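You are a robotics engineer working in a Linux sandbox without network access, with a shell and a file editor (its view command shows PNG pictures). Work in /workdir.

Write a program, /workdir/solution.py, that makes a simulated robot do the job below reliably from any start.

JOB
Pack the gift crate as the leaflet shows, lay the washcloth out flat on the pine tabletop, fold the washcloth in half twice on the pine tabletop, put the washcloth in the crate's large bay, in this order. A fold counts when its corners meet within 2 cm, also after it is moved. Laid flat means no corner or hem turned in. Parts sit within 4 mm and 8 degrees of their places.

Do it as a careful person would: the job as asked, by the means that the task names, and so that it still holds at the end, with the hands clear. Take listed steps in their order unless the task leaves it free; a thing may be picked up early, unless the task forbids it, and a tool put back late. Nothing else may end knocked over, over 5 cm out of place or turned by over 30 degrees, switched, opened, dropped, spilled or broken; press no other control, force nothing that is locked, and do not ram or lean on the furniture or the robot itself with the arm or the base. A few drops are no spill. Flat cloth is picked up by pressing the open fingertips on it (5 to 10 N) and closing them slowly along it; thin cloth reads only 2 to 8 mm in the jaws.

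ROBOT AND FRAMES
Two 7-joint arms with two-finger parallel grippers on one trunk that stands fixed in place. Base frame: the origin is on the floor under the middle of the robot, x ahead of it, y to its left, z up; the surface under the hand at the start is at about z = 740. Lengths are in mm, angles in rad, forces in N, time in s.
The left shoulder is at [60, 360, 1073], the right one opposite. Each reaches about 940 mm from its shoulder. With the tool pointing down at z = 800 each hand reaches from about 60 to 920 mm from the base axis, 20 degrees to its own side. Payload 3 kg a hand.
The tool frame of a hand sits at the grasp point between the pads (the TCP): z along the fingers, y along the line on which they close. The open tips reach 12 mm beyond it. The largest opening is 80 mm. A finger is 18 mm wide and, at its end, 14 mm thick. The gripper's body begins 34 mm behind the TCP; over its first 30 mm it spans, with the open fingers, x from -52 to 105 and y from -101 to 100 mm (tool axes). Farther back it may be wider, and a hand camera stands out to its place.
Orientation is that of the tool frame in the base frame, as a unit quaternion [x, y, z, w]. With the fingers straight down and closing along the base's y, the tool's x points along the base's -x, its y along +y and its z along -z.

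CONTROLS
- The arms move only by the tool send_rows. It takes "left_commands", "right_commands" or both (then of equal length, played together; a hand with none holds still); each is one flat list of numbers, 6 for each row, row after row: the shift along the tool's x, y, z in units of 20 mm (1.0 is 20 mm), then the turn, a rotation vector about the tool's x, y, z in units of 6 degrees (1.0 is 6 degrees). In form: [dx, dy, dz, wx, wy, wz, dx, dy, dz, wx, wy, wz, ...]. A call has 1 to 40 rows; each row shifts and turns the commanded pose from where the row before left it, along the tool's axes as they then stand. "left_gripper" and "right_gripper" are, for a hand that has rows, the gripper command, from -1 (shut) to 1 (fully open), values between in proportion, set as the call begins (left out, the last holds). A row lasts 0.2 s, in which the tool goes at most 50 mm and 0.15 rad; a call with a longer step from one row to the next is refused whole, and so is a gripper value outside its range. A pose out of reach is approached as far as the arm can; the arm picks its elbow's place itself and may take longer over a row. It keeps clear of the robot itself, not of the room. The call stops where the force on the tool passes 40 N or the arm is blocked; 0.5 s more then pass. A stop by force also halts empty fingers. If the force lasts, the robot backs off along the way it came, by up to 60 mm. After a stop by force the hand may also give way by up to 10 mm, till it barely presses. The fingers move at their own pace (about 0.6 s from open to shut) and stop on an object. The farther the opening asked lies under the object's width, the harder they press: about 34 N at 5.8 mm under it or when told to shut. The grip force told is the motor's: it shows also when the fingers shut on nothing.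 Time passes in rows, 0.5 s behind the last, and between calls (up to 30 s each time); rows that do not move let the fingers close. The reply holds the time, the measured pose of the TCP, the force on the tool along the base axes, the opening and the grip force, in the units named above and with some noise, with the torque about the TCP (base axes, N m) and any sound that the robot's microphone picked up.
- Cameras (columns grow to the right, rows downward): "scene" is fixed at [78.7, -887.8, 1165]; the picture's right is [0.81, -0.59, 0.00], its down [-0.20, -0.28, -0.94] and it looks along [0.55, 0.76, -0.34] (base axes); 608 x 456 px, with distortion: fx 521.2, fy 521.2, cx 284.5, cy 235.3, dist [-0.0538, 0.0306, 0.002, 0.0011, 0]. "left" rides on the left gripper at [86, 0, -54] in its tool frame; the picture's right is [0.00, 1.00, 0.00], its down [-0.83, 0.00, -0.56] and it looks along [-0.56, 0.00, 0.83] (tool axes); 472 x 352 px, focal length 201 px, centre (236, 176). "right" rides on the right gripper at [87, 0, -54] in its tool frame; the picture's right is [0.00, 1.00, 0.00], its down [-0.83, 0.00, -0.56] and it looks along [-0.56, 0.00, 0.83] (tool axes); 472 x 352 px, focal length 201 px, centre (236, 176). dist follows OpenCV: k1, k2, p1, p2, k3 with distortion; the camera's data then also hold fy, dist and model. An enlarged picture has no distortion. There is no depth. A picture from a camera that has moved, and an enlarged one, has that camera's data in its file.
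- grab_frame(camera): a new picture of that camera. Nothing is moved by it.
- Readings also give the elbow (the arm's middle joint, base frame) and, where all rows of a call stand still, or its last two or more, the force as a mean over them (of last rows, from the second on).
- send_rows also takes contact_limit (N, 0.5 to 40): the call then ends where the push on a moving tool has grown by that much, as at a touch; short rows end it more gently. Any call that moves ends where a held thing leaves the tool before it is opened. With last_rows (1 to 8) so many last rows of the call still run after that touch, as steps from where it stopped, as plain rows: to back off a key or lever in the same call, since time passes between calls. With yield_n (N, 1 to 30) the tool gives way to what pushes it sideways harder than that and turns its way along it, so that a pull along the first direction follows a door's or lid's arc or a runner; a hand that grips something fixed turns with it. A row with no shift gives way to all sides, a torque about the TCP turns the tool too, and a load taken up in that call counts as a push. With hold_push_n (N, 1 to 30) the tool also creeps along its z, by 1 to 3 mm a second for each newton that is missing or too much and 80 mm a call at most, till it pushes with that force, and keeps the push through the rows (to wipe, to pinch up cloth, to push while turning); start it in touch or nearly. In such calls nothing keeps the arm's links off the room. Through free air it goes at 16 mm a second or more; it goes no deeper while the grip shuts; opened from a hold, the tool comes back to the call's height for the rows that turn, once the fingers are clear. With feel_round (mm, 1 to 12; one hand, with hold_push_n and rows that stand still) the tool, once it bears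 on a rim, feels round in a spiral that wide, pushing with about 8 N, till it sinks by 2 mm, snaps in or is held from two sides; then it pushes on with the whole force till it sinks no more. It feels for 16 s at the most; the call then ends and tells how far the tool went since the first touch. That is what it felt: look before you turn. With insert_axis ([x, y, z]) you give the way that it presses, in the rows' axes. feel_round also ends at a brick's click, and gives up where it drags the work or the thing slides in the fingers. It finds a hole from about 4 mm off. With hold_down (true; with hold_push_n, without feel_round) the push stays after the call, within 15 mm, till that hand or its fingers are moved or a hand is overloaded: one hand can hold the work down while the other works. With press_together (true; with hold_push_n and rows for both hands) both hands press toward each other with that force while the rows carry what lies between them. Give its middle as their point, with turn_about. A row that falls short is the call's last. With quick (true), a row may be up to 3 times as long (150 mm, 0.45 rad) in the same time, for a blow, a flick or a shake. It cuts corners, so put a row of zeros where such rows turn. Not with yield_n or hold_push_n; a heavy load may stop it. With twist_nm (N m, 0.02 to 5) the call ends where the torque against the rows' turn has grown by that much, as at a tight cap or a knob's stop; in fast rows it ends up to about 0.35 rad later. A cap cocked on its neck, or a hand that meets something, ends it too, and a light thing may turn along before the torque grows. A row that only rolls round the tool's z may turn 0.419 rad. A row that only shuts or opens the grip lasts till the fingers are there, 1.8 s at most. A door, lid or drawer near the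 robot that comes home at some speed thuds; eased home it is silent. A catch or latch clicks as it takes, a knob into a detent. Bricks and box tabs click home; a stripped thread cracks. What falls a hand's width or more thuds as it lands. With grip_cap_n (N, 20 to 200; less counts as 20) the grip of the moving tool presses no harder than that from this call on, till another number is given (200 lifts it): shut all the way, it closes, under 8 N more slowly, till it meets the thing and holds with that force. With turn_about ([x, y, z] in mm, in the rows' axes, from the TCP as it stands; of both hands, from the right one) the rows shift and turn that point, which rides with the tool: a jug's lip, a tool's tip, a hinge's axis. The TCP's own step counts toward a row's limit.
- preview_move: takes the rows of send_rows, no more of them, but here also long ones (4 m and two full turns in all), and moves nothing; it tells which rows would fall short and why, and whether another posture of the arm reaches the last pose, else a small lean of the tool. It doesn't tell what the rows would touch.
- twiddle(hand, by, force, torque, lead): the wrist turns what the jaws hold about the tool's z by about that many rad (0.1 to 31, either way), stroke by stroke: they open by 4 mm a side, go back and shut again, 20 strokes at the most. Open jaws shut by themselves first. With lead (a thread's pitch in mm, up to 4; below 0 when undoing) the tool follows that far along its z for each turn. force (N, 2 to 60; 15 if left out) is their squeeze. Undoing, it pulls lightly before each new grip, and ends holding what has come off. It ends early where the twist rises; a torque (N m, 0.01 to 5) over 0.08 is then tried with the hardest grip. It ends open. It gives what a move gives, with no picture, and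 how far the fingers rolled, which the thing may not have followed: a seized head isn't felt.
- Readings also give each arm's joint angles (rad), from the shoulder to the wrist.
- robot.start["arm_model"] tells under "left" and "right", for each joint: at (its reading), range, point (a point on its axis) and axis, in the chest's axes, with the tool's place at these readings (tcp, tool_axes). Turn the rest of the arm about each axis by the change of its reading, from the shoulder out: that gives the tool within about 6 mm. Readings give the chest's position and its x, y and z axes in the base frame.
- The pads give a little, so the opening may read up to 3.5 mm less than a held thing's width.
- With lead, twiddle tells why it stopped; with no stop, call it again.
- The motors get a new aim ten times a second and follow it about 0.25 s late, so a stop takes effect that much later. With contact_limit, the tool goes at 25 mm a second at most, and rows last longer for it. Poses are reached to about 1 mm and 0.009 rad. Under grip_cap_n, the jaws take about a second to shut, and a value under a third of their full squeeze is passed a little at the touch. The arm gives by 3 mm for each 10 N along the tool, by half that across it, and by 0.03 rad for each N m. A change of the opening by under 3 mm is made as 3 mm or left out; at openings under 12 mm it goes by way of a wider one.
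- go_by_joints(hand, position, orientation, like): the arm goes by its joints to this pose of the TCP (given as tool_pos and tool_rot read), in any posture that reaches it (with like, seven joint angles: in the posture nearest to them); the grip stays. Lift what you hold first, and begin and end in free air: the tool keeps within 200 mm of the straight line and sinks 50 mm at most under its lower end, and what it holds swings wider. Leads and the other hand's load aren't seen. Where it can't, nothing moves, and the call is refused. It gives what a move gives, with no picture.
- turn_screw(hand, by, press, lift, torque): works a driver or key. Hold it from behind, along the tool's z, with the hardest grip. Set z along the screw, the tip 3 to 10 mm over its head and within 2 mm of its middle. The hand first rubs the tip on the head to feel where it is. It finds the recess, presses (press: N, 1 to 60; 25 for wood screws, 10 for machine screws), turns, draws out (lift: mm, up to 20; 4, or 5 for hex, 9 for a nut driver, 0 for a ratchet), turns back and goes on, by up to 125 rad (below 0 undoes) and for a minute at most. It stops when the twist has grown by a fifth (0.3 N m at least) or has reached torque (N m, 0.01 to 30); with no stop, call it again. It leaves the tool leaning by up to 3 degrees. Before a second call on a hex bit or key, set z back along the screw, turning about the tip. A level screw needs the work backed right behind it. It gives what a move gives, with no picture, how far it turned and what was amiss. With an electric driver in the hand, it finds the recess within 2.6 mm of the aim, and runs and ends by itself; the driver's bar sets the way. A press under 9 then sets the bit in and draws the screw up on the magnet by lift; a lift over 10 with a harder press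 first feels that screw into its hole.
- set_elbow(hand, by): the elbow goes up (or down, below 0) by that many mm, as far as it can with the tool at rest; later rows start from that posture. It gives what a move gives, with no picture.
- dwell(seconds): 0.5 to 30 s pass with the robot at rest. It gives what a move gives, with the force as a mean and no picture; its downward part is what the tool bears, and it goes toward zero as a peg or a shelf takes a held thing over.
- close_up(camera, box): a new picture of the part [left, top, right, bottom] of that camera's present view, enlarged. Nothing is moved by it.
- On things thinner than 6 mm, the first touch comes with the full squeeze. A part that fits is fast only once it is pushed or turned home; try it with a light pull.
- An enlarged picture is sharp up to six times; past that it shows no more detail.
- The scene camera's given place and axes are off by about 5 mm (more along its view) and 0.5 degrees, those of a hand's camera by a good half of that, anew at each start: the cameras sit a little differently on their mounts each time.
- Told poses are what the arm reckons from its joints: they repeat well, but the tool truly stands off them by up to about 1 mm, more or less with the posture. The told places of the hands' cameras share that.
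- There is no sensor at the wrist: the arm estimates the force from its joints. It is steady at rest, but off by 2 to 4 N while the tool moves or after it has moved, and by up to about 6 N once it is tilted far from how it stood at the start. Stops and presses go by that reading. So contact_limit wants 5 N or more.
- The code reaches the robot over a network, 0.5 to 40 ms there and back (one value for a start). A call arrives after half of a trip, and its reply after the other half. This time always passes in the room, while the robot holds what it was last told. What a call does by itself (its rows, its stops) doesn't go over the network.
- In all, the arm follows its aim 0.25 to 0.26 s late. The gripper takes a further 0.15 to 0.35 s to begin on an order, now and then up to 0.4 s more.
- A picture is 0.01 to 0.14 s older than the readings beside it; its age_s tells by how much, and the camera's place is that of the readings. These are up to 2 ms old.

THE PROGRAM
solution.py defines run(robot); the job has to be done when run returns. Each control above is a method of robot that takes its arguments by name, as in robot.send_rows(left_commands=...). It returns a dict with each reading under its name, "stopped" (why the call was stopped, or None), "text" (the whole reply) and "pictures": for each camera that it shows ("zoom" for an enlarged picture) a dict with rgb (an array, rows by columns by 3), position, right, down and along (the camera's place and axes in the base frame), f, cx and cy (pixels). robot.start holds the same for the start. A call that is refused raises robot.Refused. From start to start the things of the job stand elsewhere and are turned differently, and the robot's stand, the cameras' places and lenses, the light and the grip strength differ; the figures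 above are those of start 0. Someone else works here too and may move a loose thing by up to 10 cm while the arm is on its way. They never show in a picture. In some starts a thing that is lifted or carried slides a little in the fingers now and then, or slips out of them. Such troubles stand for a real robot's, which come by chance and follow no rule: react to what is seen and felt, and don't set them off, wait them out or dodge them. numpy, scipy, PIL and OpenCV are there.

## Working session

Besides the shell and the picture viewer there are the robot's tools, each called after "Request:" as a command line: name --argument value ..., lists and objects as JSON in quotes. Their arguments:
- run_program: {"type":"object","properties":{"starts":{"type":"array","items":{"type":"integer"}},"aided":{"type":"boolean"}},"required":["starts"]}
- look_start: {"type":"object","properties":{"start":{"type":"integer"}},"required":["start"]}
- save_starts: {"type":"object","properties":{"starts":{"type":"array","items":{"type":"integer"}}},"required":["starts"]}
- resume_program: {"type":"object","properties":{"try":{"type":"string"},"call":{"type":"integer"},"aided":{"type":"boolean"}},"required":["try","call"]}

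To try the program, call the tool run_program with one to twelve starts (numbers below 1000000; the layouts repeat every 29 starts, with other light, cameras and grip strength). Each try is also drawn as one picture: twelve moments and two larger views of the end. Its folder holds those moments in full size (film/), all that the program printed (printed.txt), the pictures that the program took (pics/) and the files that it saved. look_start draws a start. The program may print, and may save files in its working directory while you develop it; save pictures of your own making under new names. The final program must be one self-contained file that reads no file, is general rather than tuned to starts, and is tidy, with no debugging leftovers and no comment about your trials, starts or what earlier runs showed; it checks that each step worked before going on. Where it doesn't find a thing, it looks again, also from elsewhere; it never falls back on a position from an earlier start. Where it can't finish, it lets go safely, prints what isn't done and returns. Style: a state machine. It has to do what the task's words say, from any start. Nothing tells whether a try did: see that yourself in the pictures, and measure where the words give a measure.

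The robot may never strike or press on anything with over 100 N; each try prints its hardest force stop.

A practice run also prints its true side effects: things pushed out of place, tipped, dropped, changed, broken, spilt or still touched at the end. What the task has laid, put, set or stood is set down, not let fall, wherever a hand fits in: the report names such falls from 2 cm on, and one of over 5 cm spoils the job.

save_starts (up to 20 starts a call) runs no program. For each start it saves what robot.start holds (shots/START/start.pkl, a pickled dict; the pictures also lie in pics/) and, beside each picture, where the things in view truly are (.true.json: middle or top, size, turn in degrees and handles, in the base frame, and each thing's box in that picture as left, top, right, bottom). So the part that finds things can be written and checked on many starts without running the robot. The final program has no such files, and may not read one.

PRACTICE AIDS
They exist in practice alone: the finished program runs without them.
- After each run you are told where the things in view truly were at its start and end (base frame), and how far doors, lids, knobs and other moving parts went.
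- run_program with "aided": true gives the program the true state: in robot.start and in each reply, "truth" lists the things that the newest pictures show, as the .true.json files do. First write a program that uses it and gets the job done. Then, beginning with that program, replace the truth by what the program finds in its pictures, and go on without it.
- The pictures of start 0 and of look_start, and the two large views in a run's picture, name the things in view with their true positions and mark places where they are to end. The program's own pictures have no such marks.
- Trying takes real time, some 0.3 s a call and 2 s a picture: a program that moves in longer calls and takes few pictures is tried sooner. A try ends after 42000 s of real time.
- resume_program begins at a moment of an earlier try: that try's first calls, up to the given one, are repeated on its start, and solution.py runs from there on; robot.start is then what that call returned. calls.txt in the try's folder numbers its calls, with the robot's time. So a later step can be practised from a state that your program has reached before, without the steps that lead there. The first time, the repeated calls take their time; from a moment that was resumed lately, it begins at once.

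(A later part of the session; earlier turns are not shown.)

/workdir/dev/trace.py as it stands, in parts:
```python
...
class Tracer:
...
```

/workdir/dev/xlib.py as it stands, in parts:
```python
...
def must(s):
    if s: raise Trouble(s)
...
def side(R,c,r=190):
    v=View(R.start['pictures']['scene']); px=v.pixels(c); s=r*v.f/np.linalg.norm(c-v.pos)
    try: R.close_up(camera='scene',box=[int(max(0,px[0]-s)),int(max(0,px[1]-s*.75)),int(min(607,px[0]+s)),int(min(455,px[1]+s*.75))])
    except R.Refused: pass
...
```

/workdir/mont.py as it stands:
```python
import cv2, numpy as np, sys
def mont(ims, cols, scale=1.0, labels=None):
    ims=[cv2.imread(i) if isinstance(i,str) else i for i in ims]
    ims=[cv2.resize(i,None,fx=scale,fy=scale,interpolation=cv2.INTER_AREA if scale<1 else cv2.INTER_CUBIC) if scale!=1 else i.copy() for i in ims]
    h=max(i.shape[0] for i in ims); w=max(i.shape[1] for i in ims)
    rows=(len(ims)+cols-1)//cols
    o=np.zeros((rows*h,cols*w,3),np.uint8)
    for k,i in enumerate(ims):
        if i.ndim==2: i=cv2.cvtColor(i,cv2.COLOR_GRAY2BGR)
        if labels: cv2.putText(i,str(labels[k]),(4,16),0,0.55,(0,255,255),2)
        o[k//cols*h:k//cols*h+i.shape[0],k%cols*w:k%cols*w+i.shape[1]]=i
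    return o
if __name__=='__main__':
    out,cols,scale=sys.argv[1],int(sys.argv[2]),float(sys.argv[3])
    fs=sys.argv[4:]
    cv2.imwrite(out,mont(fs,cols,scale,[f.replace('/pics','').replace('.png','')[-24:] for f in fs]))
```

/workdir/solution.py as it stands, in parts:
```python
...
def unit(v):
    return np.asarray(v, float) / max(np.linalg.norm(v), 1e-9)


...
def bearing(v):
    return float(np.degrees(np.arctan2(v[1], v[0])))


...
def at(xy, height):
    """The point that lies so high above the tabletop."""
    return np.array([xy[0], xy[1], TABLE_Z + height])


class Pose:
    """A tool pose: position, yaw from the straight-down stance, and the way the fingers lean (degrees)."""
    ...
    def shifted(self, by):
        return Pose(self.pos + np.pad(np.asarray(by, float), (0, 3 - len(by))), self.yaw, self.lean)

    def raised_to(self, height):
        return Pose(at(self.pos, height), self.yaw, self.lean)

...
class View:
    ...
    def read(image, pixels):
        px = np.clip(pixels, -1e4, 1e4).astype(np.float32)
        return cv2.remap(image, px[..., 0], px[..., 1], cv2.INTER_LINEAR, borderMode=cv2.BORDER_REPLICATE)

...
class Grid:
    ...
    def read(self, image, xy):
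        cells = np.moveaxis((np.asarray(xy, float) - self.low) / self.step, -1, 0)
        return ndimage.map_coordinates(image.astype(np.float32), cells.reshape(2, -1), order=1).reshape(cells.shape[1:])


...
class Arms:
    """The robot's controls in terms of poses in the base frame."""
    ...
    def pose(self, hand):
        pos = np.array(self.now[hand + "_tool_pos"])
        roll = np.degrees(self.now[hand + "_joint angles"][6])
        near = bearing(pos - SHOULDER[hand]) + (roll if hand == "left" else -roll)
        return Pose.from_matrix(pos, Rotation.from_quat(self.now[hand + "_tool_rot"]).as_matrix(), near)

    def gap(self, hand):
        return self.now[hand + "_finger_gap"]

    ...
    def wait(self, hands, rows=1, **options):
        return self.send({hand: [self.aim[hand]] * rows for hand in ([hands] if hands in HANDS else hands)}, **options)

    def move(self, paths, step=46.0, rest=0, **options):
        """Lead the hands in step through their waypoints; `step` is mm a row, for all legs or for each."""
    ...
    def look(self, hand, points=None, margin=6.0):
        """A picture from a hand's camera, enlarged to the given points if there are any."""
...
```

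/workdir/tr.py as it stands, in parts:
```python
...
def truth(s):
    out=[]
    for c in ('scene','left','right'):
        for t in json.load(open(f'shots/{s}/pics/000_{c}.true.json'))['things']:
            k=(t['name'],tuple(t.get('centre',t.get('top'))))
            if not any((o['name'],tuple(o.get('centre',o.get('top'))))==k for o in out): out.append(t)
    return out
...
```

```bash
cd /workdir && cat src/e_scene.py src/f_pack.py dev/trace.py dev/util.py
```

```text
# ---------------------------------------------------------------- what is known of the table

class Scene:
    """What has been seen so far, and the moves that keep clear of it."""
    REST_POSES = {"left": Pose(at((450, 380), 320), 0, (-14, 0)), "right": Pose(at((450, -400), 300), 45)}

    def __init__(self, arms):
        self.arms, self.parts = arms, leaflet_parts()
        self.crate = Crate(self.parts)
        self.table = self.leaflet = self.rest = None
        self.white = {hand: np.zeros(3) for hand in HANDS}
        self.calibrated = set()

    def bodies(self, but=None):
        found = [body for body in (self.table, self.leaflet, self.rest) if body]
        if self.crate.spot is not None:
            found += self.crate.solids() + self.crate.contents()
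        return found + [solid for part in self.parts if part is not but and not part.packed and part.spot is not None
                        for solid in part.solids(part.spot)]

    def screens(self, hand, but=None):
        """What may hide an edge from a hand's camera."""
        loose = [part for part in self.parts if part is not but and (part.packed or part.spot is not None)]
        return [Gripper(self.arms.pose(hand), self.arms.gap(hand))] + [
            solid for part in loose for solid in part.solids(self.crate.spot_of(part.seat) if part.packed else part.spot)]

    def travel(self, hand, goal, load=(), **options):
        """Take a hand, and the points of its load, to a pose over everything that is in the way."""
        skin = np.vstack([Gripper(None, self.arms.gap(hand)).skin(), np.reshape(load, (-1, 3))])
        bodies = self.bodies(but=options.pop("but", None))
        way = route(self.arms.pose(hand), goal, skin, bodies) if bodies else [goal]
        stopped = self.arms.move({hand: way}, **options)
        if stopped:
            raise Trouble(f"the {hand} hand was stopped on its way: {stopped}")

    def park(self, hand):
        if np.linalg.norm(self.arms.pose(hand).pos - self.REST_POSES[hand].pos) > 20:
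            self.travel(hand, self.REST_POSES[hand])

    def view_of(self, hand, points, turn, distance, pitch=0.0, aside=(0.0, 0.0)):
        """Go and take a picture of the points; `turn` is the hand's yaw from the direction of its arm."""
        target = np.mean(points, 0) + np.r_[aside, 0.0]
        yaw = bearing(target - SHOULDER[hand]) + (turn if hand == "right" else -turn)
        self.travel(hand, viewing_pose(hand, target, yaw, distance, pitch), gap=80, rest=1)
        return self.arms.look(hand, points)

    def find_crate(self):
        """Look over the table from one place after another until the insert shows."""
        grid = Grid((330, -480), (960, 380), 2.0)
        self.park("left")
        for xy in ((620, -120), (690, -20), (540, -220), (690, -260), (540, 20)):
            self.travel("right", Pose(at(xy, 340)), gap=80)
            view = self.arms.look("right")
            spot = self.crate.find(view, grid)
            if spot is not None:
                self.crate.spot = spot
                return view
        raise Trouble("the crate is nowhere to be seen")

    def calibrate(self, hand):
        """Learn how the hand's camera sits on its mount, and what white looks like to it."""
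        views, screens = [], []
        for turn, distance, aside in ((-30, 220, (-30, 50)), (0, 200, (0, -110)), (90, 220, (-110, 0)),
                                      (180, 200, (-20, 60)), (180, 220, (-30, -100))):
            aside = np.multiply(aside, (1, 1 if hand == "right" else -1))
            views.append(self.view_of(hand, self.crate.insert_hull(), turn, distance, aside=aside))
            screens.append(self.screens(hand))
        spot, mount, share = self.crate.calibrate(views, screens)
        if share < 0.6:
            raise Trouble("the pictures of the crate do not agree")
        seam = placed(strokes([(98, -85, Crate.INSERT), (98, 85, Crate.INSERT)]), spot)
        insert = np.median([view.sample(seam, tones(view)).reshape(-1, 3) for view in views], (0, 1))
        self.white[hand] = insert * [0, 1, 1] + [0.0, -0.05, 0.1]       # the insert is a little warmer than white
        self.crate.spot, self.arms.mount[hand] = spot, mount
        self.calibrated.add(hand)

    def find_bounds(self, views):
        """The table's edges and the leaflet, from where the pine ends."""
        x, y = self.crate.spot[:2]
        views = views + [self.view_of("right", rectangle((x + 110, y + 20), (200, 200), TABLE_Z), 75, 320)]
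        palettes = [colours(view, self.white["right"]) for view in views]

        def edge(low, high, axis, sign, colour="pine", slant=None):
            grid = Grid(low, high, 2.0)
            points = grid.level(0.0)
            if slant:
                points[..., 2] += (points[..., 0] - slant) / Leaflet.SLANT
            shown = mosaic(views, [np.ones_like(palette[colour]) for palette in palettes], points)
            share = mosaic(views, [palette[colour] for palette in palettes], points).sum(1 - axis)
            seen = shown.sum(1 - axis) > 10
            places = np.moveaxis(grid.xy, axis, 0)[seen, 0, axis]
            place, rise = border(places, sign * share[seen] / shown.sum(1 - axis)[seen]) if seen.any() else (0, 0)
            if rise < 0.15:
                raise Trouble("an edge of the table or the leaflet does not show")
            return place

        near = edge((x - 350, y - 300), (x - 120, y + 400), 0, 1)
        right = edge((near + 20, y - 520), (near + 330, y - 200), 1, 1)
        left = edge((near + 20, y + 300), (near + 450, y + 650), 1, -1)
        foot = edge((x + 90, right + 50), (x + 330, right + 230), 0, -1)
        end = edge((foot + 25, right + 300), (foot + 70, right + 600), 1, -1, "white", foot)
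        self.table, self.leaflet = Table(near, right, left), Leaflet(foot, end)

    def free_table(self, grid):
        points = grid.level(0.0)
        beside = box_distance(own_frame(points, self.crate.spot)[..., :2], Crate.HALF)
        return self.table.holds(grid.xy) & (beside > 5) & (self.leaflet.distance(points) > 0)

    def survey(self):
        """Find the loose parts beside the crate; returns the pictures."""
        x, y = self.crate.spot[:2]
        area = np.vstack([placed(rectangle((0, 0), (215, 135), height), (x - 20, y - 245, 0, 0)) for height in (0, 50)])
        return [self.view_of("right", area, 80, 340, -15, (aside, 0)) for aside in (60, -70)]

    def find_parts(self, views):
        palettes = [colours(view, self.white["right"]) for view in views]
        grid = Grid((self.table.near - 60, self.table.right - 60), (self.leaflet.foot + 60, self.crate.spot[1]), 2.0)
        for part in self.parts:
            if not part.packed:
                spot = part.find(views, palettes, grid, getattr(part, "REST", 0.0), self.free_table(grid))
                part.spot = None if spot is None else part.measure(views, spot)[0]


# ---------------------------------------------------------------- packing the crate

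class Packer:
    """The steps that bring one part after another to its seat."""
    GRIP_N = 30
    HOVER = 3.0         # a part is lined up this far above its place

    def __init__(self, scene):
        self.scene, self.arms, self.crate = scene, scene.arms, scene.crate
        self.move = self.hold = None

    def next_part(self):
        return next((part for part in self.scene.parts if not part.packed), None)

    def plan(self):
        """Choose hand and grip; a part that no hand can both take and seat changes hands in the large bay."""
        part = self.next_part()
        if part.spot is None:
            raise Trouble(f"the {part.name} is not to be seen")
        bodies = self.scene.bodies(but=part)
        self.move = (Transfer.best(part, self.crate, part.seat, bodies, {"right": 0.0, "left": 3.0})
                     or Transfer.best(part, self.crate, np.r_[Crate.BAY, 0.0, Crate.FLOOR], bodies, {"right": 0.0}))
        if not self.move:
            raise Trouble(f"no grip fits the {part.name}")
        self.scene.park(other(self.move.hand))
        if self.move.hand not in self.scene.calibrated:
            self.scene.calibrate(self.move.hand)

    def sight_part(self, view, within):
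        """Find the part again near where it was; returns how far it had moved."""
        part, hand = self.move.part, self.move.hand
        span = within + part.radius + 16
        grid = Grid(part.spot[:2] - span, part.spot[:2] + span, 1.5)
        near = np.linalg.norm(grid.xy - part.spot[:2], axis=-1) < within
        spot = part.find([view], [colours(view, self.scene.white[hand])], grid, part.spot[3], near)
        if spot is None:
            raise Trouble(f"the {part.name} is no longer where it was")
        spot[2] = part.spot[2] + wrap(spot[2] - part.spot[2], 180)
        spot, _ = part.measure([view], spot, self.scene.screens(hand, but=part))
        moved = np.linalg.norm(spot[:2] - part.spot[:2]) + abs(spot[2] - part.spot[2]) / 2
        part.spot = spot
        return moved

    def fit_part(self, reaches):
        part, hand = self.move.part, self.move.hand
        view = self.arms.look(hand, placed(part.hull(6.0), part.spot))
        spot, share = part.measure([view], part.spot, self.scene.screens(hand, but=part), reaches)
        if share < 0.3:
            raise Trouble(f"the {part.name} is not between the fingers")
        part.spot = spot

    def take_pose(self):
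        part, yaw = self.move.part, self.move.take.yaw
        if len(part.yaws) > 1:
            yaw += wrap(part.spot[2] - yaw, 90)
        return grip_pose(part, part.spot, yaw, self.move.pitch)

    def pick(self):
        part, hand, arms = self.move.part, self.move.hand, self.arms
        if isinstance(part, Divider):
            aside = heading(part.spot[2] + 90) * 75 * -np.sign(heading(part.spot[2] + 90)[1])
            target = at(part.spot[:2] + aside, 30)
            self.scene.travel(hand, viewing_pose(hand, target, self.move.take.yaw, 230, -12), gap=80, rest=1)
            moved = self.sight_part(arms.look(hand, placed(part.hull(25.0), part.spot)), 30)
            self.scene.rest = Solid(np.r_[part.spot[:3], 0.0], (0, 0), (70, 20), 19.0)
        above = self.take_pose().raised_to(part.spot[3] + part.height + 32)
        self.scene.travel(hand, above, gap=self.move.width + Transfer.TAKE_PLAY, rest=1)
        if isinstance(part, Divider):
            arms.look(hand, placed(part.hull(10.0), part.spot))
        else:
            moved = self.sight_part(arms.look(hand, placed(part.hull(22.0), part.spot)), 25)
        if moved > 7:
            raise Trouble(f"the {part.name} has been moved")
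        take = self.take_pose()
        if arms.move({hand: [take.raised_to(part.spot[3] + part.height + 20), take]}, step=5, contact_limit=7):
            raise Trouble(f"the fingers met something above the {part.name}")
        arms.wait(hand, gap=0, grip_cap_n=self.GRIP_N)
        self.check_grip()
        arms.look(hand, placed(part.hull(6.0), part.spot))
        self.hold = Hold.of(part.spot, arms.pose(hand))
        self.hold = Hold(Hold.of(part.spot, take).rot, self.hold.pos * [1, 0, 1])

    def check_grip(self):
        if not -4.5 < self.arms.gap(self.move.hand) - self.move.width < 3.0:
            raise Trouble(f"the {self.move.part.name} is not in the jaws")

    def seat_pose(self, height, offset=(0.0, 0.0)):
        """The pose that holds the part over its seat with its foot at this height."""
        move = self.move
        spot = self.crate.spot_of(move.seat + np.r_[offset, 0.0, 0.0])
        yaw = bearing((move.leave.rot @ self.hold.rot)[:, 0])
        if len(move.part.yaws) > 1:
            yaw += wrap(spot[2] - yaw, 180)
        return self.hold.pose_for(np.r_[spot[:2], yaw, height], move.leave.yaw)

    def sight_crate(self):
        hand, part = self.move.hand, self.move.part
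        pose = self.arms.pose(hand)
        foot = pose.place(self.hold.pos)
        held = part.solids(np.r_[foot[:2], bearing((pose.rot @ self.hold.rot)[:, 0]), foot[2] - TABLE_Z])
        view = self.arms.look(hand, self.crate.insert_hull())
        spot, share = self.crate.measure(view, self.crate.spot, self.scene.screens(hand, but=part) + held)
        if share > 0.5:
            self.crate.spot = spot

    def carry(self):
        part, hand, arms = self.move.part, self.move.hand, self.arms
        arms.move({hand: arms.pose(hand).shifted(UP * 22)}, step=11)
        self.check_grip()
        self.scene.travel(hand, self.seat_pose(Crate.RIM + 16), self.hold.in_tool(part.hull()), but=part, step=30)
        self.check_grip()

    def insert(self):
        part, hand, arms, seat = self.move.part, self.move.hand, self.arms, self.move.seat
        mouth = part.mouth if seat is part.seat else seat[3]
        self.sight_crate()
        arms.look(hand, arms.pose(hand).place(self.hold.in_tool(part.hull(6.0))))
        hover = mouth + 12
        for offset in [(0.0, 0.0)] * 2 + [1.1 * heading(angle) for angle in (0, 180, 90, 270)]:
            arms.move({hand: self.seat_pose(hover, offset)}, step=8)
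            arms.move({hand: self.seat_pose(seat[3] - 6, offset)}, step=3, contact_limit=7)
            depth = arms.pose(hand).place(self.hold.pos)[2] - TABLE_Z
            print("DEPTH", part.name, offset, round(depth, 1))
            if depth < seat[3] + 5:
                break
            hover = depth + 14
        else:
            raise Trouble(f"the {part.name} does not go in")
        arms.wait(hand, gap=self.move.width + Transfer.LEAVE_PLAY + 3 * (self.move.width < 10))
        arms.move({hand: arms.pose(hand).raised_to(seat[3] + part.height + 32)}, step=15)
        self.hold, part.spot, part.packed = None, self.crate.spot_of(seat), seat is part.seat
        arms.look(hand, placed(part.hull(22.0), part.spot))


# ---- development tracing (not part of the final program)
import pickle as _pk, time as _tm
class Tracer:
    def __init__(s,robot):
        s.r=robot; s.start=robot.start; s.Refused=robot.Refused; s.n=0; s.seen=set(); s.truth={}; s.t0=_tm.time(); s.read=robot.start; s._tr(robot.start)
    def _tr(s,r):
        for t in r.get('truth') or []: s.truth[t['name']]=t
    def __getattr__(s,name):
        def f(**kw):
            try: r=getattr(s.r,name)(**kw)
            except s.r.Refused as e:
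                print('   REFUSED',name,e); raise
            s.n+=1; s._tr(r)
            if name in('grab_frame','close_up'):
                p=dict(list(r['pictures'].values())[0]); p['cam']=kw['camera']; p['truth']=r.get('truth'); p['read']={k:v for k,v in s.read.items() if k not in('pictures','truth','text','arm_model')}
                p['rgb']=cv2.imencode('.png',p['rgb'])[1]
                _pk.dump(p,open('c%03d.pkl'%s.n,'wb')); print('  #%d %s %s'%(s.n,name,kw))
            elif 'time' in r:
                s.read=r
                o='  #%d t%.1f'%(s.n,r['time'])
                for h in HANDS:
                    if h+'_commands' in kw or kw.get('hand')==h:
                        a=Arms(s); a.now=r; p=a.pose(h)
                        o+=' %s[%d] %s y%.1f l%s F%s g%.1f'%(h[0].upper(),len(kw.get(h+'_commands',[]))//6,r[h+'_tool_pos'],p.yaw,np.round(p.lean,1).tolist(),np.round(a.force(h),1).tolist(),r[h+'_finger_gap'])
                o+=' '+' '.join('%s=%s'%(k,v) for k,v in kw.items() if 'comm' not in k and 'gripper' not in k)
                if r['stopped']: o+=' STOP '+str(r['stopped'])
                ex=[l for l in r['text'].split('\n') if not l.startswith(('time','left_','right_','chest','left joints','right joints'))]
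                if ex: o+=' TXT '+' | '.join(ex)
                print(o.replace(', ',','))
                for t in r.get('truth') or []:
                    if 'foot_top_z' in t:
                        k=(t['name'],tuple(t['centre']),t['yaw'],t['tilt'])
                        if k not in s.seen and s.n>3: print('        ~',t['name'],np.int32(t['centre']).tolist(),'y%d t%d'%(t['yaw'],t['tilt']))
                        s.seen.add(k)
                    if t['name']=='washcloth' and t['own_corners']!=s.__dict__.get('lc'):
                        s.lc=t['own_corners']; print('        cloth',str(np.int32(t['own_corners']).tolist()).replace(', ',','),t.get('lies_open'),t['top_z'],{k:v for k,v in t.items() if k not in('own_corners','corners','name','box','centre','top_z','lies_open')} or '')
            return r
        return f

def _pad():
    print(' '*2100)
def _start_no():
    import os,re
    m=re.search(r'start(\d+)',os.getcwd())
    return int(m.group(1))
import sys,glob,pickle,os
sys.path[:0]=['/workdir','/workdir/dev']
import numpy as np, cv2
from mont import mont
np.set_printoptions(precision=2,suppress=True,linewidth=170)
def src(): return ''.join(open(f).read() for f in sorted(glob.glob('/workdir/src/*.py')))
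def lp(f):
    p=pickle.load(open(f,'rb')); p['rgb']=cv2.imdecode(p['rgb'],1); return p
def rundir(n):
    n,_,s=str(n).partition('.')
    return sorted(glob.glob('/workdir/runs/%03d_*'%int(n)+('t'+s if s else '')))[0]
def overlay(v,lines,size=440,pad=8,gain=True):
    px=np.vstack([v.pixels(l).reshape(-1,2) for l in lines if len(l)]); lo=np.maximum(px.min(0)-pad,-5); hi=np.minimum(px.max(0)+pad,[477,357]); k=size/max(hi-lo)
    im=cv2.warpAffine(v.rgb[...,::-1],np.array([[k,0,-lo[0]*k],[0,k,-lo[1]*k]]),tuple(np.int32((hi-lo)*k)),flags=cv2.INTER_CUBIC)
    if gain: im=np.uint8(np.clip(im*(230/max(np.percentile(im,99),1)),0,255))
    for l,c in zip(lines,((0,255,0),(255,0,255),(255,255,0),(0,0,255))):
        for a in (v.pixels(l.mean(1))-lo)*k: cv2.circle(im,tuple(np.int32(a*16)),18,c,-1,cv2.LINE_AA,4)
    return im
```

```bash
cd /workdir && cat dev/xlib.py dev/x8.py show.py dev/sum.sh
```

```text
def purple(rgb):
    r,g,b=np.moveaxis(cv2.GaussianBlur(rgb,(0,0),0.7).astype(np.float32)+4,-1,0)
    return ((b>1.22*g)&(r>1.0*g)&(b>1.02*r)).astype(np.float32)
def must(s):
    if s: raise Trouble(s)
def survey(A,T):
    p=leaned_to_reach('left',Pose(at(T+[-100,232],320),0,(-14,0)))
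    must(A.move({'left':[A.pose('left').raised_to(max(120,A.pose('left').pos[2]-740)),p]},gap=80))
    G=Grid(T+[-330,20],T+[200,460])
    v=A.look('left',[at(T+[a,b],0) for a in(-310,150) for b in(30,440)])
    print('SURVEY',str(np.int32(A.robot.truth['washcloth']['own_corners']-np.r_[T,740]).tolist()).replace(', ',','),A.robot.truth['washcloth']['lies_open'],A.robot.truth['washcloth']['top_z'])
    return G,v.sample(G.level(3),purple(v.rgb))>0.5
def inward(G,m,c):
    d=G.xy-c[:2]; k=m&(np.linalg.norm(d,axis=-1)<40)
    return unit(d[k].mean(0))
def pinch(A,h,xy,yaw,gap=60,high=110,push=5,z=18,lean=(0,0)):
    p=leaned_to_reach(h,Pose(at(xy,z),yaw,lean))
    must(A.move({h:[p.raised_to(high),p.raised_to(z+25),p]},step=[46,46,25],gap=gap))
    A.wait(h,4,hold_push_n=push)
    A.wait(h,1,hold_push_n=push,gap=0)
    print('PINCH',A.gap(h))
    must(A.gap(h)<1 and 'empty')
    return p
def near_yaw(h,c,y,ref):
    lo,hi=yaw_range(h,c); return float(np.clip(ref+wrap(y-ref),lo,hi))
def side(R,c,r=190):
    v=View(R.start['pictures']['scene']); px=v.pixels(c); s=r*v.f/np.linalg.norm(c-v.pos)
    try: R.close_up(camera='scene',box=[int(max(0,px[0]-s)),int(max(0,px[1]-s*.75)),int(min(607,px[0]+s)),int(min(455,px[1]+s*.75))])
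    except R.Refused: pass
def run(robot):
    try: run_(robot)
    except Trouble as e: print('TROUBLE',e)
    finally: _pad()
def spread(A,R,T):
    own=lambda k: np.array(R.truth['washcloth']['own_corners'][k])
    G,m=survey(A,T)
    c=own(2); d=inward(G,m,c)
    yaw=min(allowed_yaws('left',c,bearing(-d)),key=abs)
    p=pinch(A,'left',c[:2]+d*28,yaw)
    q=Pose(at(T+[-215,125],22),-135)
    must(A.move({'left':[p.raised_to(50),q.raised_to(50),q]},step=30))
    A.wait('left',1,gap=60)
    A.move({'left':[q.shifted(np.r_[heading(-135)*10,30]),q.shifted(np.r_[heading(-135)*10,100])]})
    G,m=survey(A,T)
    a=own(2); da=inward(G,m,a); b=own(3); db=inward(G,m,b)
    pa=pinch(A,'right',a[:2]+da*28,near_yaw('right',a,bearing(da),45),high=140)
    pb=pinch(A,'left',b[:2]+db*28,near_yaw('left',b,bearing(db),-150),gap=66)
    def both(x,z,w): return {'right':leaned_to_reach('right',Pose(at(T+[x,232-w/2],z),55)),'left':leaned_to_reach('left',Pose(at(T+[x,232+w/2],z),-55))}
    def path(*L): return {h:[l[h] for l in L] for h in HANDS}
    must(A.move(path({'right':pa.raised_to(120),'left':pb.raised_to(120)},both(-150,340,215)),step=40))
    A.move(both(-150,340,280),contact_limit=5,step=4)
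    w=np.linalg.norm(A.pose('left').pos-A.pose('right').pos)-9; print('W',round(w))
    x=80
    while reach_left('right',both(x,265,w)['right'])<0: x-=5
    must(A.move(path(both(x,320,w),both(x,265,w),both(x-60,190,w),both(x-260,60,w),both(x-330,42,w),both(x-332,22,w)),step=[35,20,30,30,20,10]))
    A.wait(HANDS,1,gap=60)
    A.move({h:[A.pose(h).shifted([-8,0,25]),A.pose(h).shifted([-8,0,120])] for h in HANDS})
    A.move({'right':Pose(at(T+[-280,-120],200),70)})
    survey(A,T)
STARTS=[58,59,61,70,76,77,85,60,63,73,75,79]
#    release  fold2 (from tube, lean, way) carry(inset,lean)
VARS=[(45,(70,0,'y'),(28,0)),(45,(70,20,'y'),(24,0)),(60,(70,0,'x'),(28,25)),(60,(70,20,'x'),(24,25)),(30,(70,0,'edge'),(28,0)),(30,(70,20,'edge'),(24,0)),
      (45,(85,0,'y'),(28,25)),(60,(85,20,'x'),(24,25)),(45,(85,0,'edge'),(32,0)),(45,(70,20,'edge'),(32,25)),(60,(85,20,'y'),(28,0)),(45,(70,0,'x'),(28,25))]
np.set_printoptions(precision=2,suppress=True,linewidth=170,legacy='1.25')
def pack(R,A,S):
    K=Packer(S)
    v=S.find_crate(); vl=A.look('left'); S.calibrate('right'); V=S.survey(); S.find_bounds(V+[v,vl]); S.find_parts(V)
    print('BOUNDS',vars(S.table),vars(S.leaflet),R.truth.get('pine tabletop')['top'])
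    n=0
    while K.next_part() and n<4:
        m=None
        try:
            K.plan(); m=K.move; print('PLAN',m.part.name,m.hand,m.pitch,m.width,m.take.yaw,m.leave.yaw,m.seat)
            K.pick(); K.carry(); K.insert()
        except Trouble as e:
            print('TROUBLE',e); n+=1
            if K.hold and A.gap(m.hand)>1.5: A.wait(m.hand,gap=m.width+8)
            K.hold=None
            if m: A.move({m.hand:A.pose(m.hand).raised_to(150)})
            S.park('left'); S.find_parts(S.survey())
    S.park('left')
    S.view_of('right',S.crate.insert_hull(),0,260,-15)
LEANS=sorted(itertools.product(range(-45,46,5),range(-45,46,5)),key=lambda l:np.hypot(*l))
def path(*L): return {h:[l[h] for l in L] for h in HANDS}
def run_(robot):
    R=Tracer(robot); A=Arms(R); S=Scene(A); k=STARTS.index(_start_no())
    rel,f2,carry=VARS[k]; print('VAR',VARS[k])
    try: pack(R,A,S)
    except Trouble as e: print('TROUBLE',e)
    S.park('right'); A.wait(HANDS,grip_cap_n=200); print('CLOTH')
    T=np.array(R.truth['pine tabletop']['top'][:2])
    S.crate.spot=np.r_[T+[-92,-65],0,0]; near=T[0]-300
    S.table=Table(near,T[1]-430,T[1]+430); S.leaflet=Leaflet(T[0]+88,T[1]+20)
    for p in S.parts: p.packed=True
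    B=S.bodies(); skin=Gripper(None,60).skin(); skin=skin[skin[:,2]<=-34]
    own=lambda k: np.array(R.truth['washcloth']['own_corners'][k])
    mid=lambda *k: np.mean([own(i)[:2] for i in k],0)
    def fit(h,xy,z,yaw,level=False,lean=(0,0)):
        for p,r in LEANS:
            if level and r: continue
            q=Pose(at(xy,z),yaw,heading(yaw)*p+heading(yaw+90)*r+lean)
            if reach_left(h,q)>=0 and q.place(skin)[:,2].min()>747 and clearance(q.place(skin),B).min()>7: return q
    def pin(P,gap,push=5,high=130):
        must(A.move({h:[A.pose(h).raised_to(max(high,A.pose(h).pos[2]-740)),p.raised_to(high),p.shifted(UP*25),p] for h,p in P.items()},step=[46,46,46,25],gap=gap))
        A.wait(list(P),4,hold_push_n=push); A.wait(list(P),1,hold_push_n=push,gap=0)
        print('PINCH',[A.gap(h) for h in P])
        if min(A.gap(h) for h in P)<1: return False
        return True
    def cpose(h,c,d,ref):
        o=[(abs(y-ref),y) for y in allowed_yaws(h,c,bearing(d),180)]
        for _,y in sorted(o):
            end=y+wrap((135 if h=='right' else -135)-bearing(d)); lo,hi=yaw_range(h,c)
            q=fit(h,c[:2]+d*28,18,y,True)
            if q and lo<end<hi: return q,end
        return None,None
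    # lane
    far=max(near+20,390)+297
    yc=T[1]+255
    while yc>T[1]+205 and not fit('right',(far-20,yc-120),25,90): yc-=5
    def lay(w,Y,end,out):
        def both(x,z): return {h:fit(h,(x,yc+s*w/2),z,Y[h]) for h,s in(('right',-1),('left',1))}
        for zr in (end,max(end,48),70):
            x1=far-20
            while not both(x1,zr)['right']: x1-=10
            if x1>near+200: break
        last=lambda x,dz: {'right':both(x,zr+dz)['right'] or both(x1,zr)['right'].shifted([x-x1,0,dz]),'left':both(x,end+dz)['left']}
        x0=max(x1-330,near-60,360); print('LAY',x0,x1,zr,near,yc-T[1],Y)
        must(A.move(path(both(x0,325),both(x0,300),both(x0+40,230),both(x1-90,75),last(x1-20,10),last(x1,0)),step=[35,10,25,25,22,15]))
        side(R,at((x1-100,yc),50))
        A.wait(HANDS,2,gap=80)
        A.move({h:[A.pose(h).shifted([10,0,25]),A.pose(h).shifted([10,0,130])] for h in HANDS},step=[15,40])
        A.move({'right':Pose(at(T+[-200,-300],250),45)})
        survey(A,T)
        c=np.array([own(i) for i in range(4)]); m=c[np.argsort(c[:,0])[2:]].mean(0)[:2]
        slide(m-[45,0],[max(25,near+20+297-m[0]),0])
    def slide(xy,by,yaw=0,gap=80,turn=0):
        p=fit('left',xy,21,yaw,True) or Pose(at(xy,21),yaw)
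        A.move({'left':[p.raised_to(130),p.raised_to(50),p]},step=[46,46,20],gap=gap); A.wait('left',4,hold_push_n=5)
        q=A.pose('left').shifted(by); q.yaw+=turn
        A.move({'left':q},step=16,hold_push_n=5)
        return survey(A,T)
    def hang(w,Y):
        x=max(near+60,420)
        P={h:fit(h,(x,yc+s*(w-25)/2),335,Y[h]) for h,s in(('right',-1),('left',1))}
        must(A.move({h:[A.pose(h).raised_to(130),P[h]] for h in HANDS},step=36))
        A.move({h:P[h].shifted([0,s*12.5,0]) for h,s in(('right',-1),('left',1))},contact_limit=8,step=4)
        side(R,at((x,yc),190),260)
        return np.linalg.norm(A.pose('left').pos-A.pose('right').pos)-4
    def ends():
        c=np.array([own(i)[:2] for i in range(4)]); o=np.argsort(c[:,0]); n=sorted(o[:2],key=lambda i:c[i,1]); f=sorted(o[2:],key=lambda i:c[i,1]); return n,f
    G,m=survey(A,T)
    a=own(2); da=inward(G,m,a); yaw=min(allowed_yaws('left',a,bearing(-da)),key=abs); to=np.array([max(near+50,400),T[1]+115])
    if k%3:
        G,m=slide(a[:2]+da*26,to-a[:2]-da*26,yaw,4,-115-yaw)
    else:
        p=fit('left',a[:2]+da*28,18,yaw,True) or Pose(at(a[:2]+da*28,18),yaw); must(not pin({'left':p},60) and 'empty')
        q=Pose(at(to,32),-115)
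        must(A.move({'left':[p.raised_to(50),q.raised_to(50),q]},step=30)); A.wait('left',2,gap=80)
        G,m=survey(A,T)
    a=own(2); da=inward(G,m,a); pa,ya=cpose('right',a,da,100); must(not pa and 'no right pose')
    b=own(3); db=inward(G,m,b); pb,yb=cpose('left',b,db,-150); must(not pb and 'no left pose')
    must(not pin({'left':pb},66) and 'empty'); must(not pin({'right':pa},64,high=150) and 'empty')
    Y={'right':ya,'left':yb}; lay(hang(252,Y),Y,rel,0)
    must(R.truth['washcloth']['lies_open']<0.88 and 'not flat')
    n,f=ends(); Ls=[np.linalg.norm(mid(f[i])-mid(n[i])) for i in(0,1)]
    def centre():
        e=unit(mid(f[1])-mid(f[0])); d=np.array([e[1],-e[0]]); a,b=[mid(f[i])-unit(mid(f[i])-mid(n[i]))*Ls[i]/2 for i in(0,1)]
        e=unit(b-a); d=np.array([e[1],-e[0]])
        return {'right':a+e*36,'left':b-e*36},{'right':bearing(d)+90,'left':bearing(d)-90}
    g,Y=centre(); back=0
    while not fit('right',g['right']-[back,0],18,Y['right'],True): back+=10
    if back: print('BACK',back); slide(mid(*n)+[max(45,back+5),0],[-back-5,0]); g,Y=centre()
    must(not pin({h:fit(h,g[h],20,Y[h],True) or Pose(at(g[h],20),Y[h]) for h in HANDS},46,7) and 'empty')
    w=np.linalg.norm(g['left']-g['right']); x1=max(near+175,590); x0=max(x1-230,near-40,365)
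    both=lambda x,z:{h:fit(h,(x,yc+s*w/2),z,-s*90) or leaned_to_reach(h,Pose(at((x,yc+s*w/2),z),-s*90),15) for h,s in(('right',-1),('left',1))}
    while not fit('right',(x1,yc-w/2),30,90): x1-=5
    must(A.move(path({h:A.pose(h).raised_to(150) for h in HANDS},both(x0,165)),step=22,rest=3)); side(R,at((x0,yc),100))
    must(A.move(path(both(x0+10,145 if x0>near-30 else 115),both(x0+90,118 if x0>near-30 else 95),both(x1-35,48),both(x1,30)),step=18))
    side(R,at((x1,yc),50)); A.wait(HANDS,2,gap=60)
    A.move({h:[A.pose(h).shifted([5,0,25]),A.pose(h).shifted([5,0,120])] for h in HANDS},step=[15,40])
    A.move({'right':Pose(at(T+[-200,-400],250),45)})
    G,m=survey(A,T); print('FOLD1',own(n[0])-own(f[0]),own(n[1])-own(f[1]))
    must(max(np.linalg.norm(own(n[i])-own(f[i])) for i in(0,1))>50 and 'bad fold')
    for push in (8,10,12):
        a=mid(n[0],f[0]); b=mid(n[1],f[1]); e=unit(b-a); d=np.array([e[1],-e[0]]); yaw=bearing(d)
        c=(a+b)/2+d*(146-f2[0]); pin({'left':Pose(at(c,26),yaw)},60,push); A.look('left')
        if A.gap('left')>6.5: break
        A.wait('left',2,gap=60); G,m=survey(A,T)
    if f2[2]=='x': o=np.array([max(near+40,430),T[1]+260]); u=np.array([1.,0]); y2=-90; W=[(0,165),(10,145),(130,115),(200,75),(250,48),(275,36)]
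    elif f2[2]=='y': o=np.array([c[0],T[1]+400]); u=np.array([0,-1.]); y2=0; W=[(0,165),(10,145),(100,118),(160,80),(210,48),(235,36)]
    else: o=np.array([c[0],T[1]+475]); u=np.array([0,-1.]); y2=0; W=[(0,165),(0,85),(110,70),(230,48),(255,36)]
    Q=[Pose(at(o+u*s,z),y2,-u*f2[1]*min(1,i/2)) for i,(s,z) in enumerate(W)]
    must(A.move({'left':[A.pose('left').raised_to(155),Q[0]]},step=20,rest=3)); side(R,at(o,100))
    must(A.move({'left':Q[1:]},step=18)); side(R,A.pose('left').pos); A.look('left')
    A.wait('left',2,gap=70); q=A.pose('left')
    A.move({'left':[q.shifted(np.r_[u*5,25]),q.shifted(np.r_[u*5,80])]},step=[15,40])
    G,m=survey(A,T); c=mid(0,1,2,3); M=G.xy[m].mean(0); side(R,at(M,20),130); order=sorted(range(4),key=lambda i:own(i)[2]); print('FOLD2',[(own(i)-at(c,0)).round().astype(int).tolist() for i in order])
    must(max(np.linalg.norm(own(i)-own(j)) for i in range(4) for j in range(4))>70 and 'bad fold')
    bay=placed(np.r_[Crate.BAY,0],S.crate.spot)[:2]; u=unit(c-M); P=G.xy[m]; tip=c+u*np.max((P-c)@u)
    yaw=min(allowed_yaws('left',c,bearing(u),180),key=abs); b0=45+90*round((bearing(u)-45)/90); u0=heading(b0); y2=yaw+wrap(b0-bearing(u))
    S.view_of('left',rectangle(c,(45,45),750),-yaw,170,25)
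    g=tip-u*carry[0]; r=(g-M)@u; p=Pose(at(g,22),yaw); must(not pin({'left':p},80,6,high=90) and 'empty'); A.look('left'); l=-u0*carry[1]
    must(A.move({'left':[p.shifted(np.r_[-u*10,50]),p.shifted(np.r_[-u*60,210]),Pose(at(bay-u0*50,255),y2)]},step=28,rest=3)); side(R,at(bay,130))
    A.move({'left':[Pose(at(bay-u0*50,190),y2),Pose(at(bay-u0*20,140),y2,l/2),Pose(at(bay+u0*(r-30),80),y2,l),Pose(at(bay+u0*(r-8),42),y2,l)]},step=18)
    A.look('left'); side(R,at(bay,30),130); A.wait('left',2,gap=56); q=A.pose('left')
    A.move({'left':[q.shifted([0,0,40]),Pose(at(bay+[40,0],220),0,(-20,0))]},step=[15,40]); A.look('left'); side(R,at(bay,30),130)
    print('BAY',[(own(i)-at(bay,0)).round().astype(int).tolist() for i in order],R.truth['washcloth']['lies_open'],R.truth['washcloth']['top_z'])
import sys; sys.path.insert(0,'dev')
from util import *
# usage: show.py cols scale run[:a-b or :a,b,c] ...
fs=[]
for a in sys.argv[3:]:
    r,_,sel=a.partition(':')
    for f in sorted(glob.glob(rundir(r)+'/c*.pkl')):
        n=int(os.path.basename(f)[1:-4])
        if not sel or any((int(s.split('-')[0])<=n<=int(s.split('-')[-1])) for s in sel.split(',')): fs.append((f,'%s:%d'%(r,n)))
cv2.imwrite('tmp/a.png',mont([lp(f)['rgb'][...,::-1] for f,_ in fs],int(sys.argv[1]),float(sys.argv[2]),[l for _,l in fs]))
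#!/bin/bash
# usage: sum.sh run regex width
for d in runs/$1_*; do echo -n "${d#*start}: "; grep -E "$2" $d/printed.txt | sed 's/np.float64//g; s/SURVEY \[\[.*\]\]/S/; s/, /,/g; s/\.0\b//g; s/  */ /g' | cut -c1-${3:-100} | tr '\n' ';'; echo; done
```

View /workdir/start0/pics/000_scene.png

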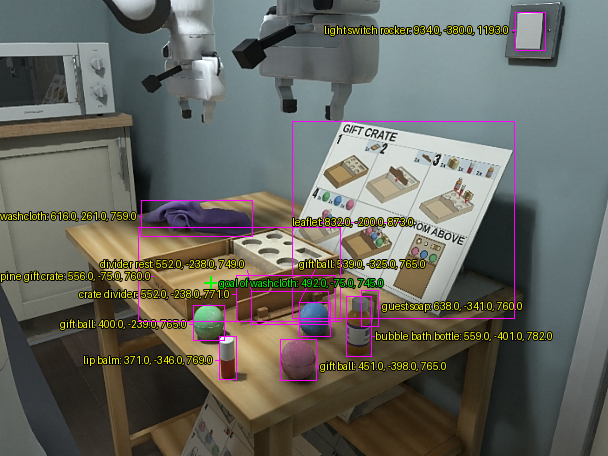

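```bash
cd /workdir && ls runs | grep 013; for d in runs/013_*; do echo -n "${d#*start} "; grep -B8 FOLD1 $d/printed.txt | grep -E "^  #" | tail -2 | cut -c1-40 | tr '\n' ' '; grep FOLD1 $d/printed.txt | tr '\n' ' '; grep BOUNDS $d/printed.txt | sed 's/.*} //' ; done; head -5 runs/013_*start61/calls.txt | cut -c1-200; python3 - <<'E'
import json,glob
for s in (0,1,15,25):
    d={}
    for f in glob.glob(f'shots/{s}/pics/*.true.json'):
        j=json.load(open(f)); j=j if isinstance(j,list) else j.get('things',j)
        for t in j: d[t['name']]=t.get('centre') or t.get('top') or t.get('middle')
    print(s,{k:v for k,v in d.items() if not any(w in k for w in('ball','soap','balm','bottle','divider','crate'))})
E
```

```text
013_start58
013_start59
013_start60
013_start61
013_start63
013_start70
013_start73
013_start75
013_start76
013_start77
013_start79
013_start85
58   #237 t381.4 L[14] [548.5,221.7,1061.3]   #238 close_up {'camera': 'left', 'box' FOLD1 [-8.  5.  6.] [-11.   0.   4.] [648.0, -10.0, 740.0]
59   #109 t194.8 L[14] [497.8,171.9,1059.8]   #110 close_up {'camera': 'left', 'box' FOLD1 [-12.   0.   4.] [-11.  -2.   3.] [598.0, -60.0, 740.0]
60   #109 t199.0 L[14] [647.1,272.1,1060.7]   #110 close_up {'camera': 'left', 'box' FOLD1 [-3.  5.  5.] [-4.  0.  6.] [748.0, 40.0, 740.0]
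61   #172 t291.4 L[14] [548.3,221.5,1059.7]   #173 close_up {'camera': 'left', 'box' FOLD1 [-8.  2.  5.] [-9. -1.  4.] [648.0, -10.0, 740.0]
63   #109 t210.3 L[14] [597.9,320.3,1059.9]   #110 close_up {'camera': 'left', 'box' FOLD1 [-4.  8.  4.] [-2.  0.  6.] [698.0, 90.0, 740.0]
70 [648.0, -10.0, 740.0]
73   #126 t221.1 L[14] [697.3,372.9,1059.9]   #127 close_up {'camera': 'left', 'box' FOLD1 [-5.  6.  7.] [-1.  2.  6.] [798.0, 140.0, 740.0]
75   #109 t196.9 L[14] [648.0,321.5,1059.4]   #110 close_up {'camera': 'left', 'box' FOLD1 [-4.  4.  6.] [-5.  1.  5.] [748.0, 90.0, 740.0]
76   #107 t182.9 L[14] [548.0,222.1,1059.5]   #108 close_up {'camera': 'left', 'box' FOLD1 [-12.   2.   4.] [-7. -3.  4.] [648.0, -10.0, 740.0]
77   #107 t193.3 L[14] [546.6,171.8,1059.7]   #108 close_up {'camera': 'left', 'box' FOLD1 [-8.  3.  5.] [-8. -2.  4.] [648.0, -60.0, 740.0]
79 [798.0, 40.0, 740.0]
85   #186 t296.8 L[14] [548.3,171.4,1060.1]   #187 close_up {'camera': 'left', 'box' FOLD1 [-7.  3.  5.] [-7. -1.  4.] [648.0, -60.0, 740.0]
1 1.8 s send_rows
2 3.3 s send_rows
3 3.3 s grab_frame
4 6.2 s grab_frame
5 7.7 s send_rows
0 {'washcloth': [616.0, 261.0, 759.0], 'pine tabletop': [648.0, -10.0, 740.0], 'leaflet': [832.0, -200.0, 873.0], 'light switch rocker': [934.0, -380.0, 1193.0]}
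1 {'washcloth': [561.0, 172.0, 758.0], 'pine tabletop': [598.0, -60.0, 740.0], 'light switch rocker': [884.0, -430.0, 1193.0], 'leaflet': [782.0, -250.0, 873.0]}
15 {'washcloth': [686.0, 403.0, 759.0], 'pine tabletop': [798.0, 140.0, 740.0], 'leaflet': [982.0, -50.0, 873.0]}
25 {'washcloth': [696.0, 398.0, 757.0], 'pine tabletop': [798.0, 140.0, 740.0]}
```

```bash
cd /workdir && cat > dev/x9.py <<'E'
np.set_printoptions(precision=2,suppress=True,linewidth=170,legacy='1.25')
def resumed(robot):
    r=dict(robot.dwell(seconds=0.5)); r['pictures']={}; r['truth']=[]
    for c in('scene','left','right'):
        g=robot.grab_frame(camera=c); r['pictures'][c]=g['pictures'][c]; r['truth']+=g.get('truth') or []
    robot.start=r
def run_(robot):
    resumed(robot)
    R=Tracer(robot); A=Arms(R); T=np.array(R.truth['pine tabletop']['top'][:2]); E=T[1]+430; near=T[0]-300
    own=lambda k: np.array(R.truth['washcloth']['own_corners'][k])
    mid=lambda *k: np.mean([own(i)[:2] for i in k],0)
    def show(tag,c=None,r=170):
        side(R,at(mid(0,1,2,3),20) if c is None else c,r); m=mid(0,1,2,3)
        print(tag,'RB,RT,LT,LB',[(own(i)-at(m,0)).round().astype(int).tolist() for i in O],'mid',(m-[near,E]).round(),'max %.0f'%max(np.linalg.norm(own(i)[:2]-own(j)[:2]) for i in O for j in O),R.truth['washcloth']['lies_open'],R.truth['washcloth']['top_z'])
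    def slide(xy,by,yaw=0,gap=80,turn=0,z=26):
        p=Pose(at(xy,z),yaw)
        must(A.move({'left':[A.pose('left').raised_to(max(100,A.pose('left').pos[2]-740)),p.raised_to(100),p.raised_to(z+25),p]},step=[46,46,46,20],gap=gap)); A.wait('left',4,hold_push_n=5)
        q=A.pose('left').shifted(by); q.yaw+=turn
        A.move({'left':q},step=12,hold_push_n=5)
        A.move({'left':Pose(at(q.pos,170))}); A.look('left')
    def face(x,z):
        g=Pose(at((x,E+17),z),0,(0,-90))
        must(A.move({'left':[Pose(at((x,E+30),150),0,(0,-45)),g.shifted([0,40,60]),g.shifted([0,40,0]),g]},step=[46,46,30,15],gap=80))
        A.look('left'); A.wait('left',1,gap=0); A.look('left'); print('FACE',A.gap('left'),A.now['left_joint angles'])
        must(A.gap('left')<1 and 'empty')
    o=sorted(range(4),key=lambda i:own(i)[1]); O=sorted(o[:2],key=lambda i:own(i)[2])+sorted(o[2:],key=lambda i:-own(i)[2])
    show('STRIP')
    a,b=mid(*O[:2]),mid(*O[2:]); e=unit(b-a); d=np.array([e[1],-e[0]]); c=b-e*80+d*65
    slide(c,np.array([c[0],E+32-80])-c,bearing(d)-90,60,-bearing(d)); show('SLID')
    a,b=mid(*O[:2]),mid(*O[2:]); x=b[0]+60; face(x,4); show('HELD')
    yF=a[1]+148; dx=a[0]-b[0]
    W=[(122,45,-75),(90,92,-50),(50,118,-25),(0,128,0),(-70,100,25),(-110,55,30),(-120,35,30)]
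    Q=[Pose(at((x+dx*min(1,i/5),yF+y),h),0,(0,l)) for i,(y,h,l) in enumerate(W)]
    must(A.move({'left':Q[:4]},step=20)); show('UP')
    must(A.move({'left':Q[4:]},step=20)); A.look('left'); show('OVER')
    A.wait('left',1,gap=30); q=A.pose('left')
    A.move({'left':[q.shifted([0,-25,12]),Pose(q.pos+[0,-25,130])]},step=[10,40]); A.look('left'); show('FOLD2')
    c=mid(*O)+[74,74]
    slide(c,np.array([c[0],E+32-74])-c,0,50,-90,36); show('TWIST')
    c=mid(*O); face(c[0]+60,7); show('HELD'); x=c[0]+60
    bay=np.array(R.truth['pine gift crate']['centre'][:2])+[-64.5,0]; bx=bay[0]-14
    must(A.move({'left':[Pose(at((x,E+5),50),0,(0,-75)),Pose(at((x,E-30),110),0,(0,-45)),Pose(at((x,E-100),200)),Pose(at((bx,bay[1]-55),200))]},step=25,rest=3)); A.look('left'); show('HANG',at(bay,100))
    must(A.move({'left':[Pose(at((bx,bay[1]+y),h),0,(0,l)) for y,h,l in((-55,150,0),(-10,125,-20),(35,80,-30),(50,42,-30))]},step=16)); A.look('left'); show('LOW')
    A.wait('left',1,gap=30); q=A.pose('left')
    A.move({'left':[q.shifted([0,15,15]),q.shifted([0,30,45]),Pose(at(bay+[40,0],220),0,(-20,0))]},step=[10,15,40]); A.look('left'); show('BAY'); print(mid(*O)-bay)
E
cat src/*.py dev/trace.py dev/xlib.py dev/x9.py > solution.py; python3 -c "import ast;ast.parse(open('solution.py').read())"
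```

```text
(no output)
```

Request:
resume_program --try "013_start76" --call 107 --aided true

```text
start 76: the program ran to its end; ended at 240 s after 46 calls; force stops 0; side effects: none; picture: runs/014_start76/film.png
truly, at the start (base frame, mm): crate divider middle [550.0, -233.0, 771.0], turned 3.0 degrees; bubble bath bottle middle [541.0, -388.0, 782.0], turned -124.0 degrees; lip balm middle [548.0, -289.0, 769.0], turned 47.0 degrees; guest soap middle [626.0, -349.0, 760.0], turned -175.0 degrees; gift ball middle [404.0, -381.0, 765.0], turned 165.0 degrees; gift ball middle [648.0, -421.0, 765.0], turned 108.0 degrees; gift ball middle [402.0, -274.0, 765.0], turned -47.0 degrees; washcloth middle [590.0, 250.0, 759.0], its own corners [[563.0, 345.0, 743.0], [525.0, 239.0, 743.0], [696.0, 108.0, 743.0], [680.0, 326.0, 744.0]], 39% lying open; pine tabletop top [648.0, -10.0, 740.0], turned -90.0 degrees; crate's large bay top [492.0, -75.0, 745.0], turned -90.0 degrees; divider rest middle [550.0, -233.0, 749.0], turned -87.0 degrees; pine gift crate middle [556.0, -75.0, 760.0], turned -90.0 degrees; leaflet middle [832.0, -200.0, 873.0], turned -90.0 degrees
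truly, at the end (base frame, mm): crate divider middle [589.0, -75.0, 772.0], turned 90.0 degrees; bubble bath bottle middle [541.0, -388.0, 782.0], turned -124.0 degrees; lip balm middle [548.0, -289.0, 769.0], turned 47.0 degrees; guest soap middle [626.0, -349.0, 760.0], turned -175.0 degrees; gift ball middle [404.0, -381.0, 765.0], turned 165.0 degrees; gift ball middle [648.0, -421.0, 765.0], turned 108.0 degrees; gift ball middle [402.0, -274.0, 765.0], turned -47.0 degrees; washcloth middle [490.0, -51.0, 762.0], its own corners [[413.0, 3.0, 765.0], [407.0, 6.0, 749.0], [421.0, 20.0, 772.0], [429.0, -1.0, 776.0]], 27% lying open; pine tabletop top [648.0, -10.0, 740.0], turned -90.0 degrees; crate's large bay top [492.0, -75.0, 745.0], turned -90.0 degrees; pine gift crate middle [556.0, -75.0, 760.0], turned -90.0 degrees; divider rest middle [550.0, -231.0, 749.0], turned -87.0 degrees; leaflet middle [832.0, -200.0, 873.0], turned -90.0 degrees
truly, parts that move: light switch rocker turns from -7 (shut) to 7 (open) degrees: 7 at the start, 7 to 7 on the way, 7 at the end
18,800]] 0.25 805.0 
  #40 t239.7 L[11] [530.3,-75.1,960.9] y-0.1 l[-20.1,0.3] F[1.1,0.4,0.2] g30.0 
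        cloth [[413,3,765],[407,6,749],[421,20,772],[429,-1,776]] 0.27 794.0 
  #41 grab_frame {'camera': 'left'}
  #42 close_up {'camera': 'scene', 'box': [225, 194, 428, 346]}
BAY RB,RT,LT,LB [[4, 13, 32], [-10, -1, 9], [-4, -4, 25], [12, -8, 36]] mid [  70. -413.] max 23 0.27 794.0
[-74.  82.]
```

```bash
cd /workdir && grep -E "^[A-Z]|STOP|TXT" runs/014_start76/printed.txt | cut -c1-200; python3 show.py 5 0.62 14; ls runs/014_start76/*.pkl | wc -l
```

```text
STRIP RB,RT,LT,LB [[9, -148, 3], [-3, -146, 7], [-6, 145, 7], [1, 148, 3]] mid [ 120. -179.] max 296 0.51 773.0
SLID RB,RT,LT,LB [[5, -148, 3], [-7, -146, 7], [-3, 146, 1], [4, 146, -8]] mid [ 118. -122.] max 294 0.52 772.0
FACE 5.3 [-0.838, 1.077, 0.283, 1.761, 0.829, 1.597, -1.171]
HELD RB,RT,LT,LB [[5, -148, 3], [-7, -146, 7], [-2, 146, 2], [5, 148, -4]] mid [ 118. -121.] max 296 0.51 773.0
UP RB,RT,LT,LB [[6, -78, 3], [-6, -76, 7], [-2, 72, 133], [3, 80, 136]] mid [ 117. -192.] max 158 0.31 878.0
OVER RB,RT,LT,LB [[6, -8, 3], [-6, -7, 7], [-2, 5, 28], [3, 9, 39]] mid [ 118. -263.] max 18 0.26 784.0
FOLD2 RB,RT,LT,LB [[8, -9, 3], [-4, -7, 8], [-2, 2, 15], [-2, 14, 21]] mid [ 116. -268.] max 25 0.27 774.0
TWIST RB,RT,LT,LB [[-9, -10, -3], [-8, 0, -4], [1, 4, 5], [17, 6, 10]] mid [107.  26.] max 31 0.27 772.0
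FACE 10.1 [-0.915, 1.066, 0.344, 1.817, 0.784, 1.552, -1.164]
HELD RB,RT,LT,LB [[-9, -10, -2], [-9, 1, -2], [1, 4, 11], [17, 6, 18]] mid [108.  27.] max 31 0.27 772.0
HANG RB,RT,LT,LB [[-4, 18, 203], [-8, 16, 210], [-2, -7, 215], [14, -26, 218]] mid [  72. -536.] max 48 0.09 967.0
LOW RB,RT,LT,LB [[-1, 16, 37], [-10, 6, 37], [-3, -4, 50], [13, -18, 62]] mid [  73. -426.] max 38 0.24 812.0
BAY RB,RT,LT,LB [[4, 13, 32], [-10, -1, 9], [-4, -4, 25], [12, -8, 36]] mid [  70. -413.] max 23 0.27 794.0
22
```

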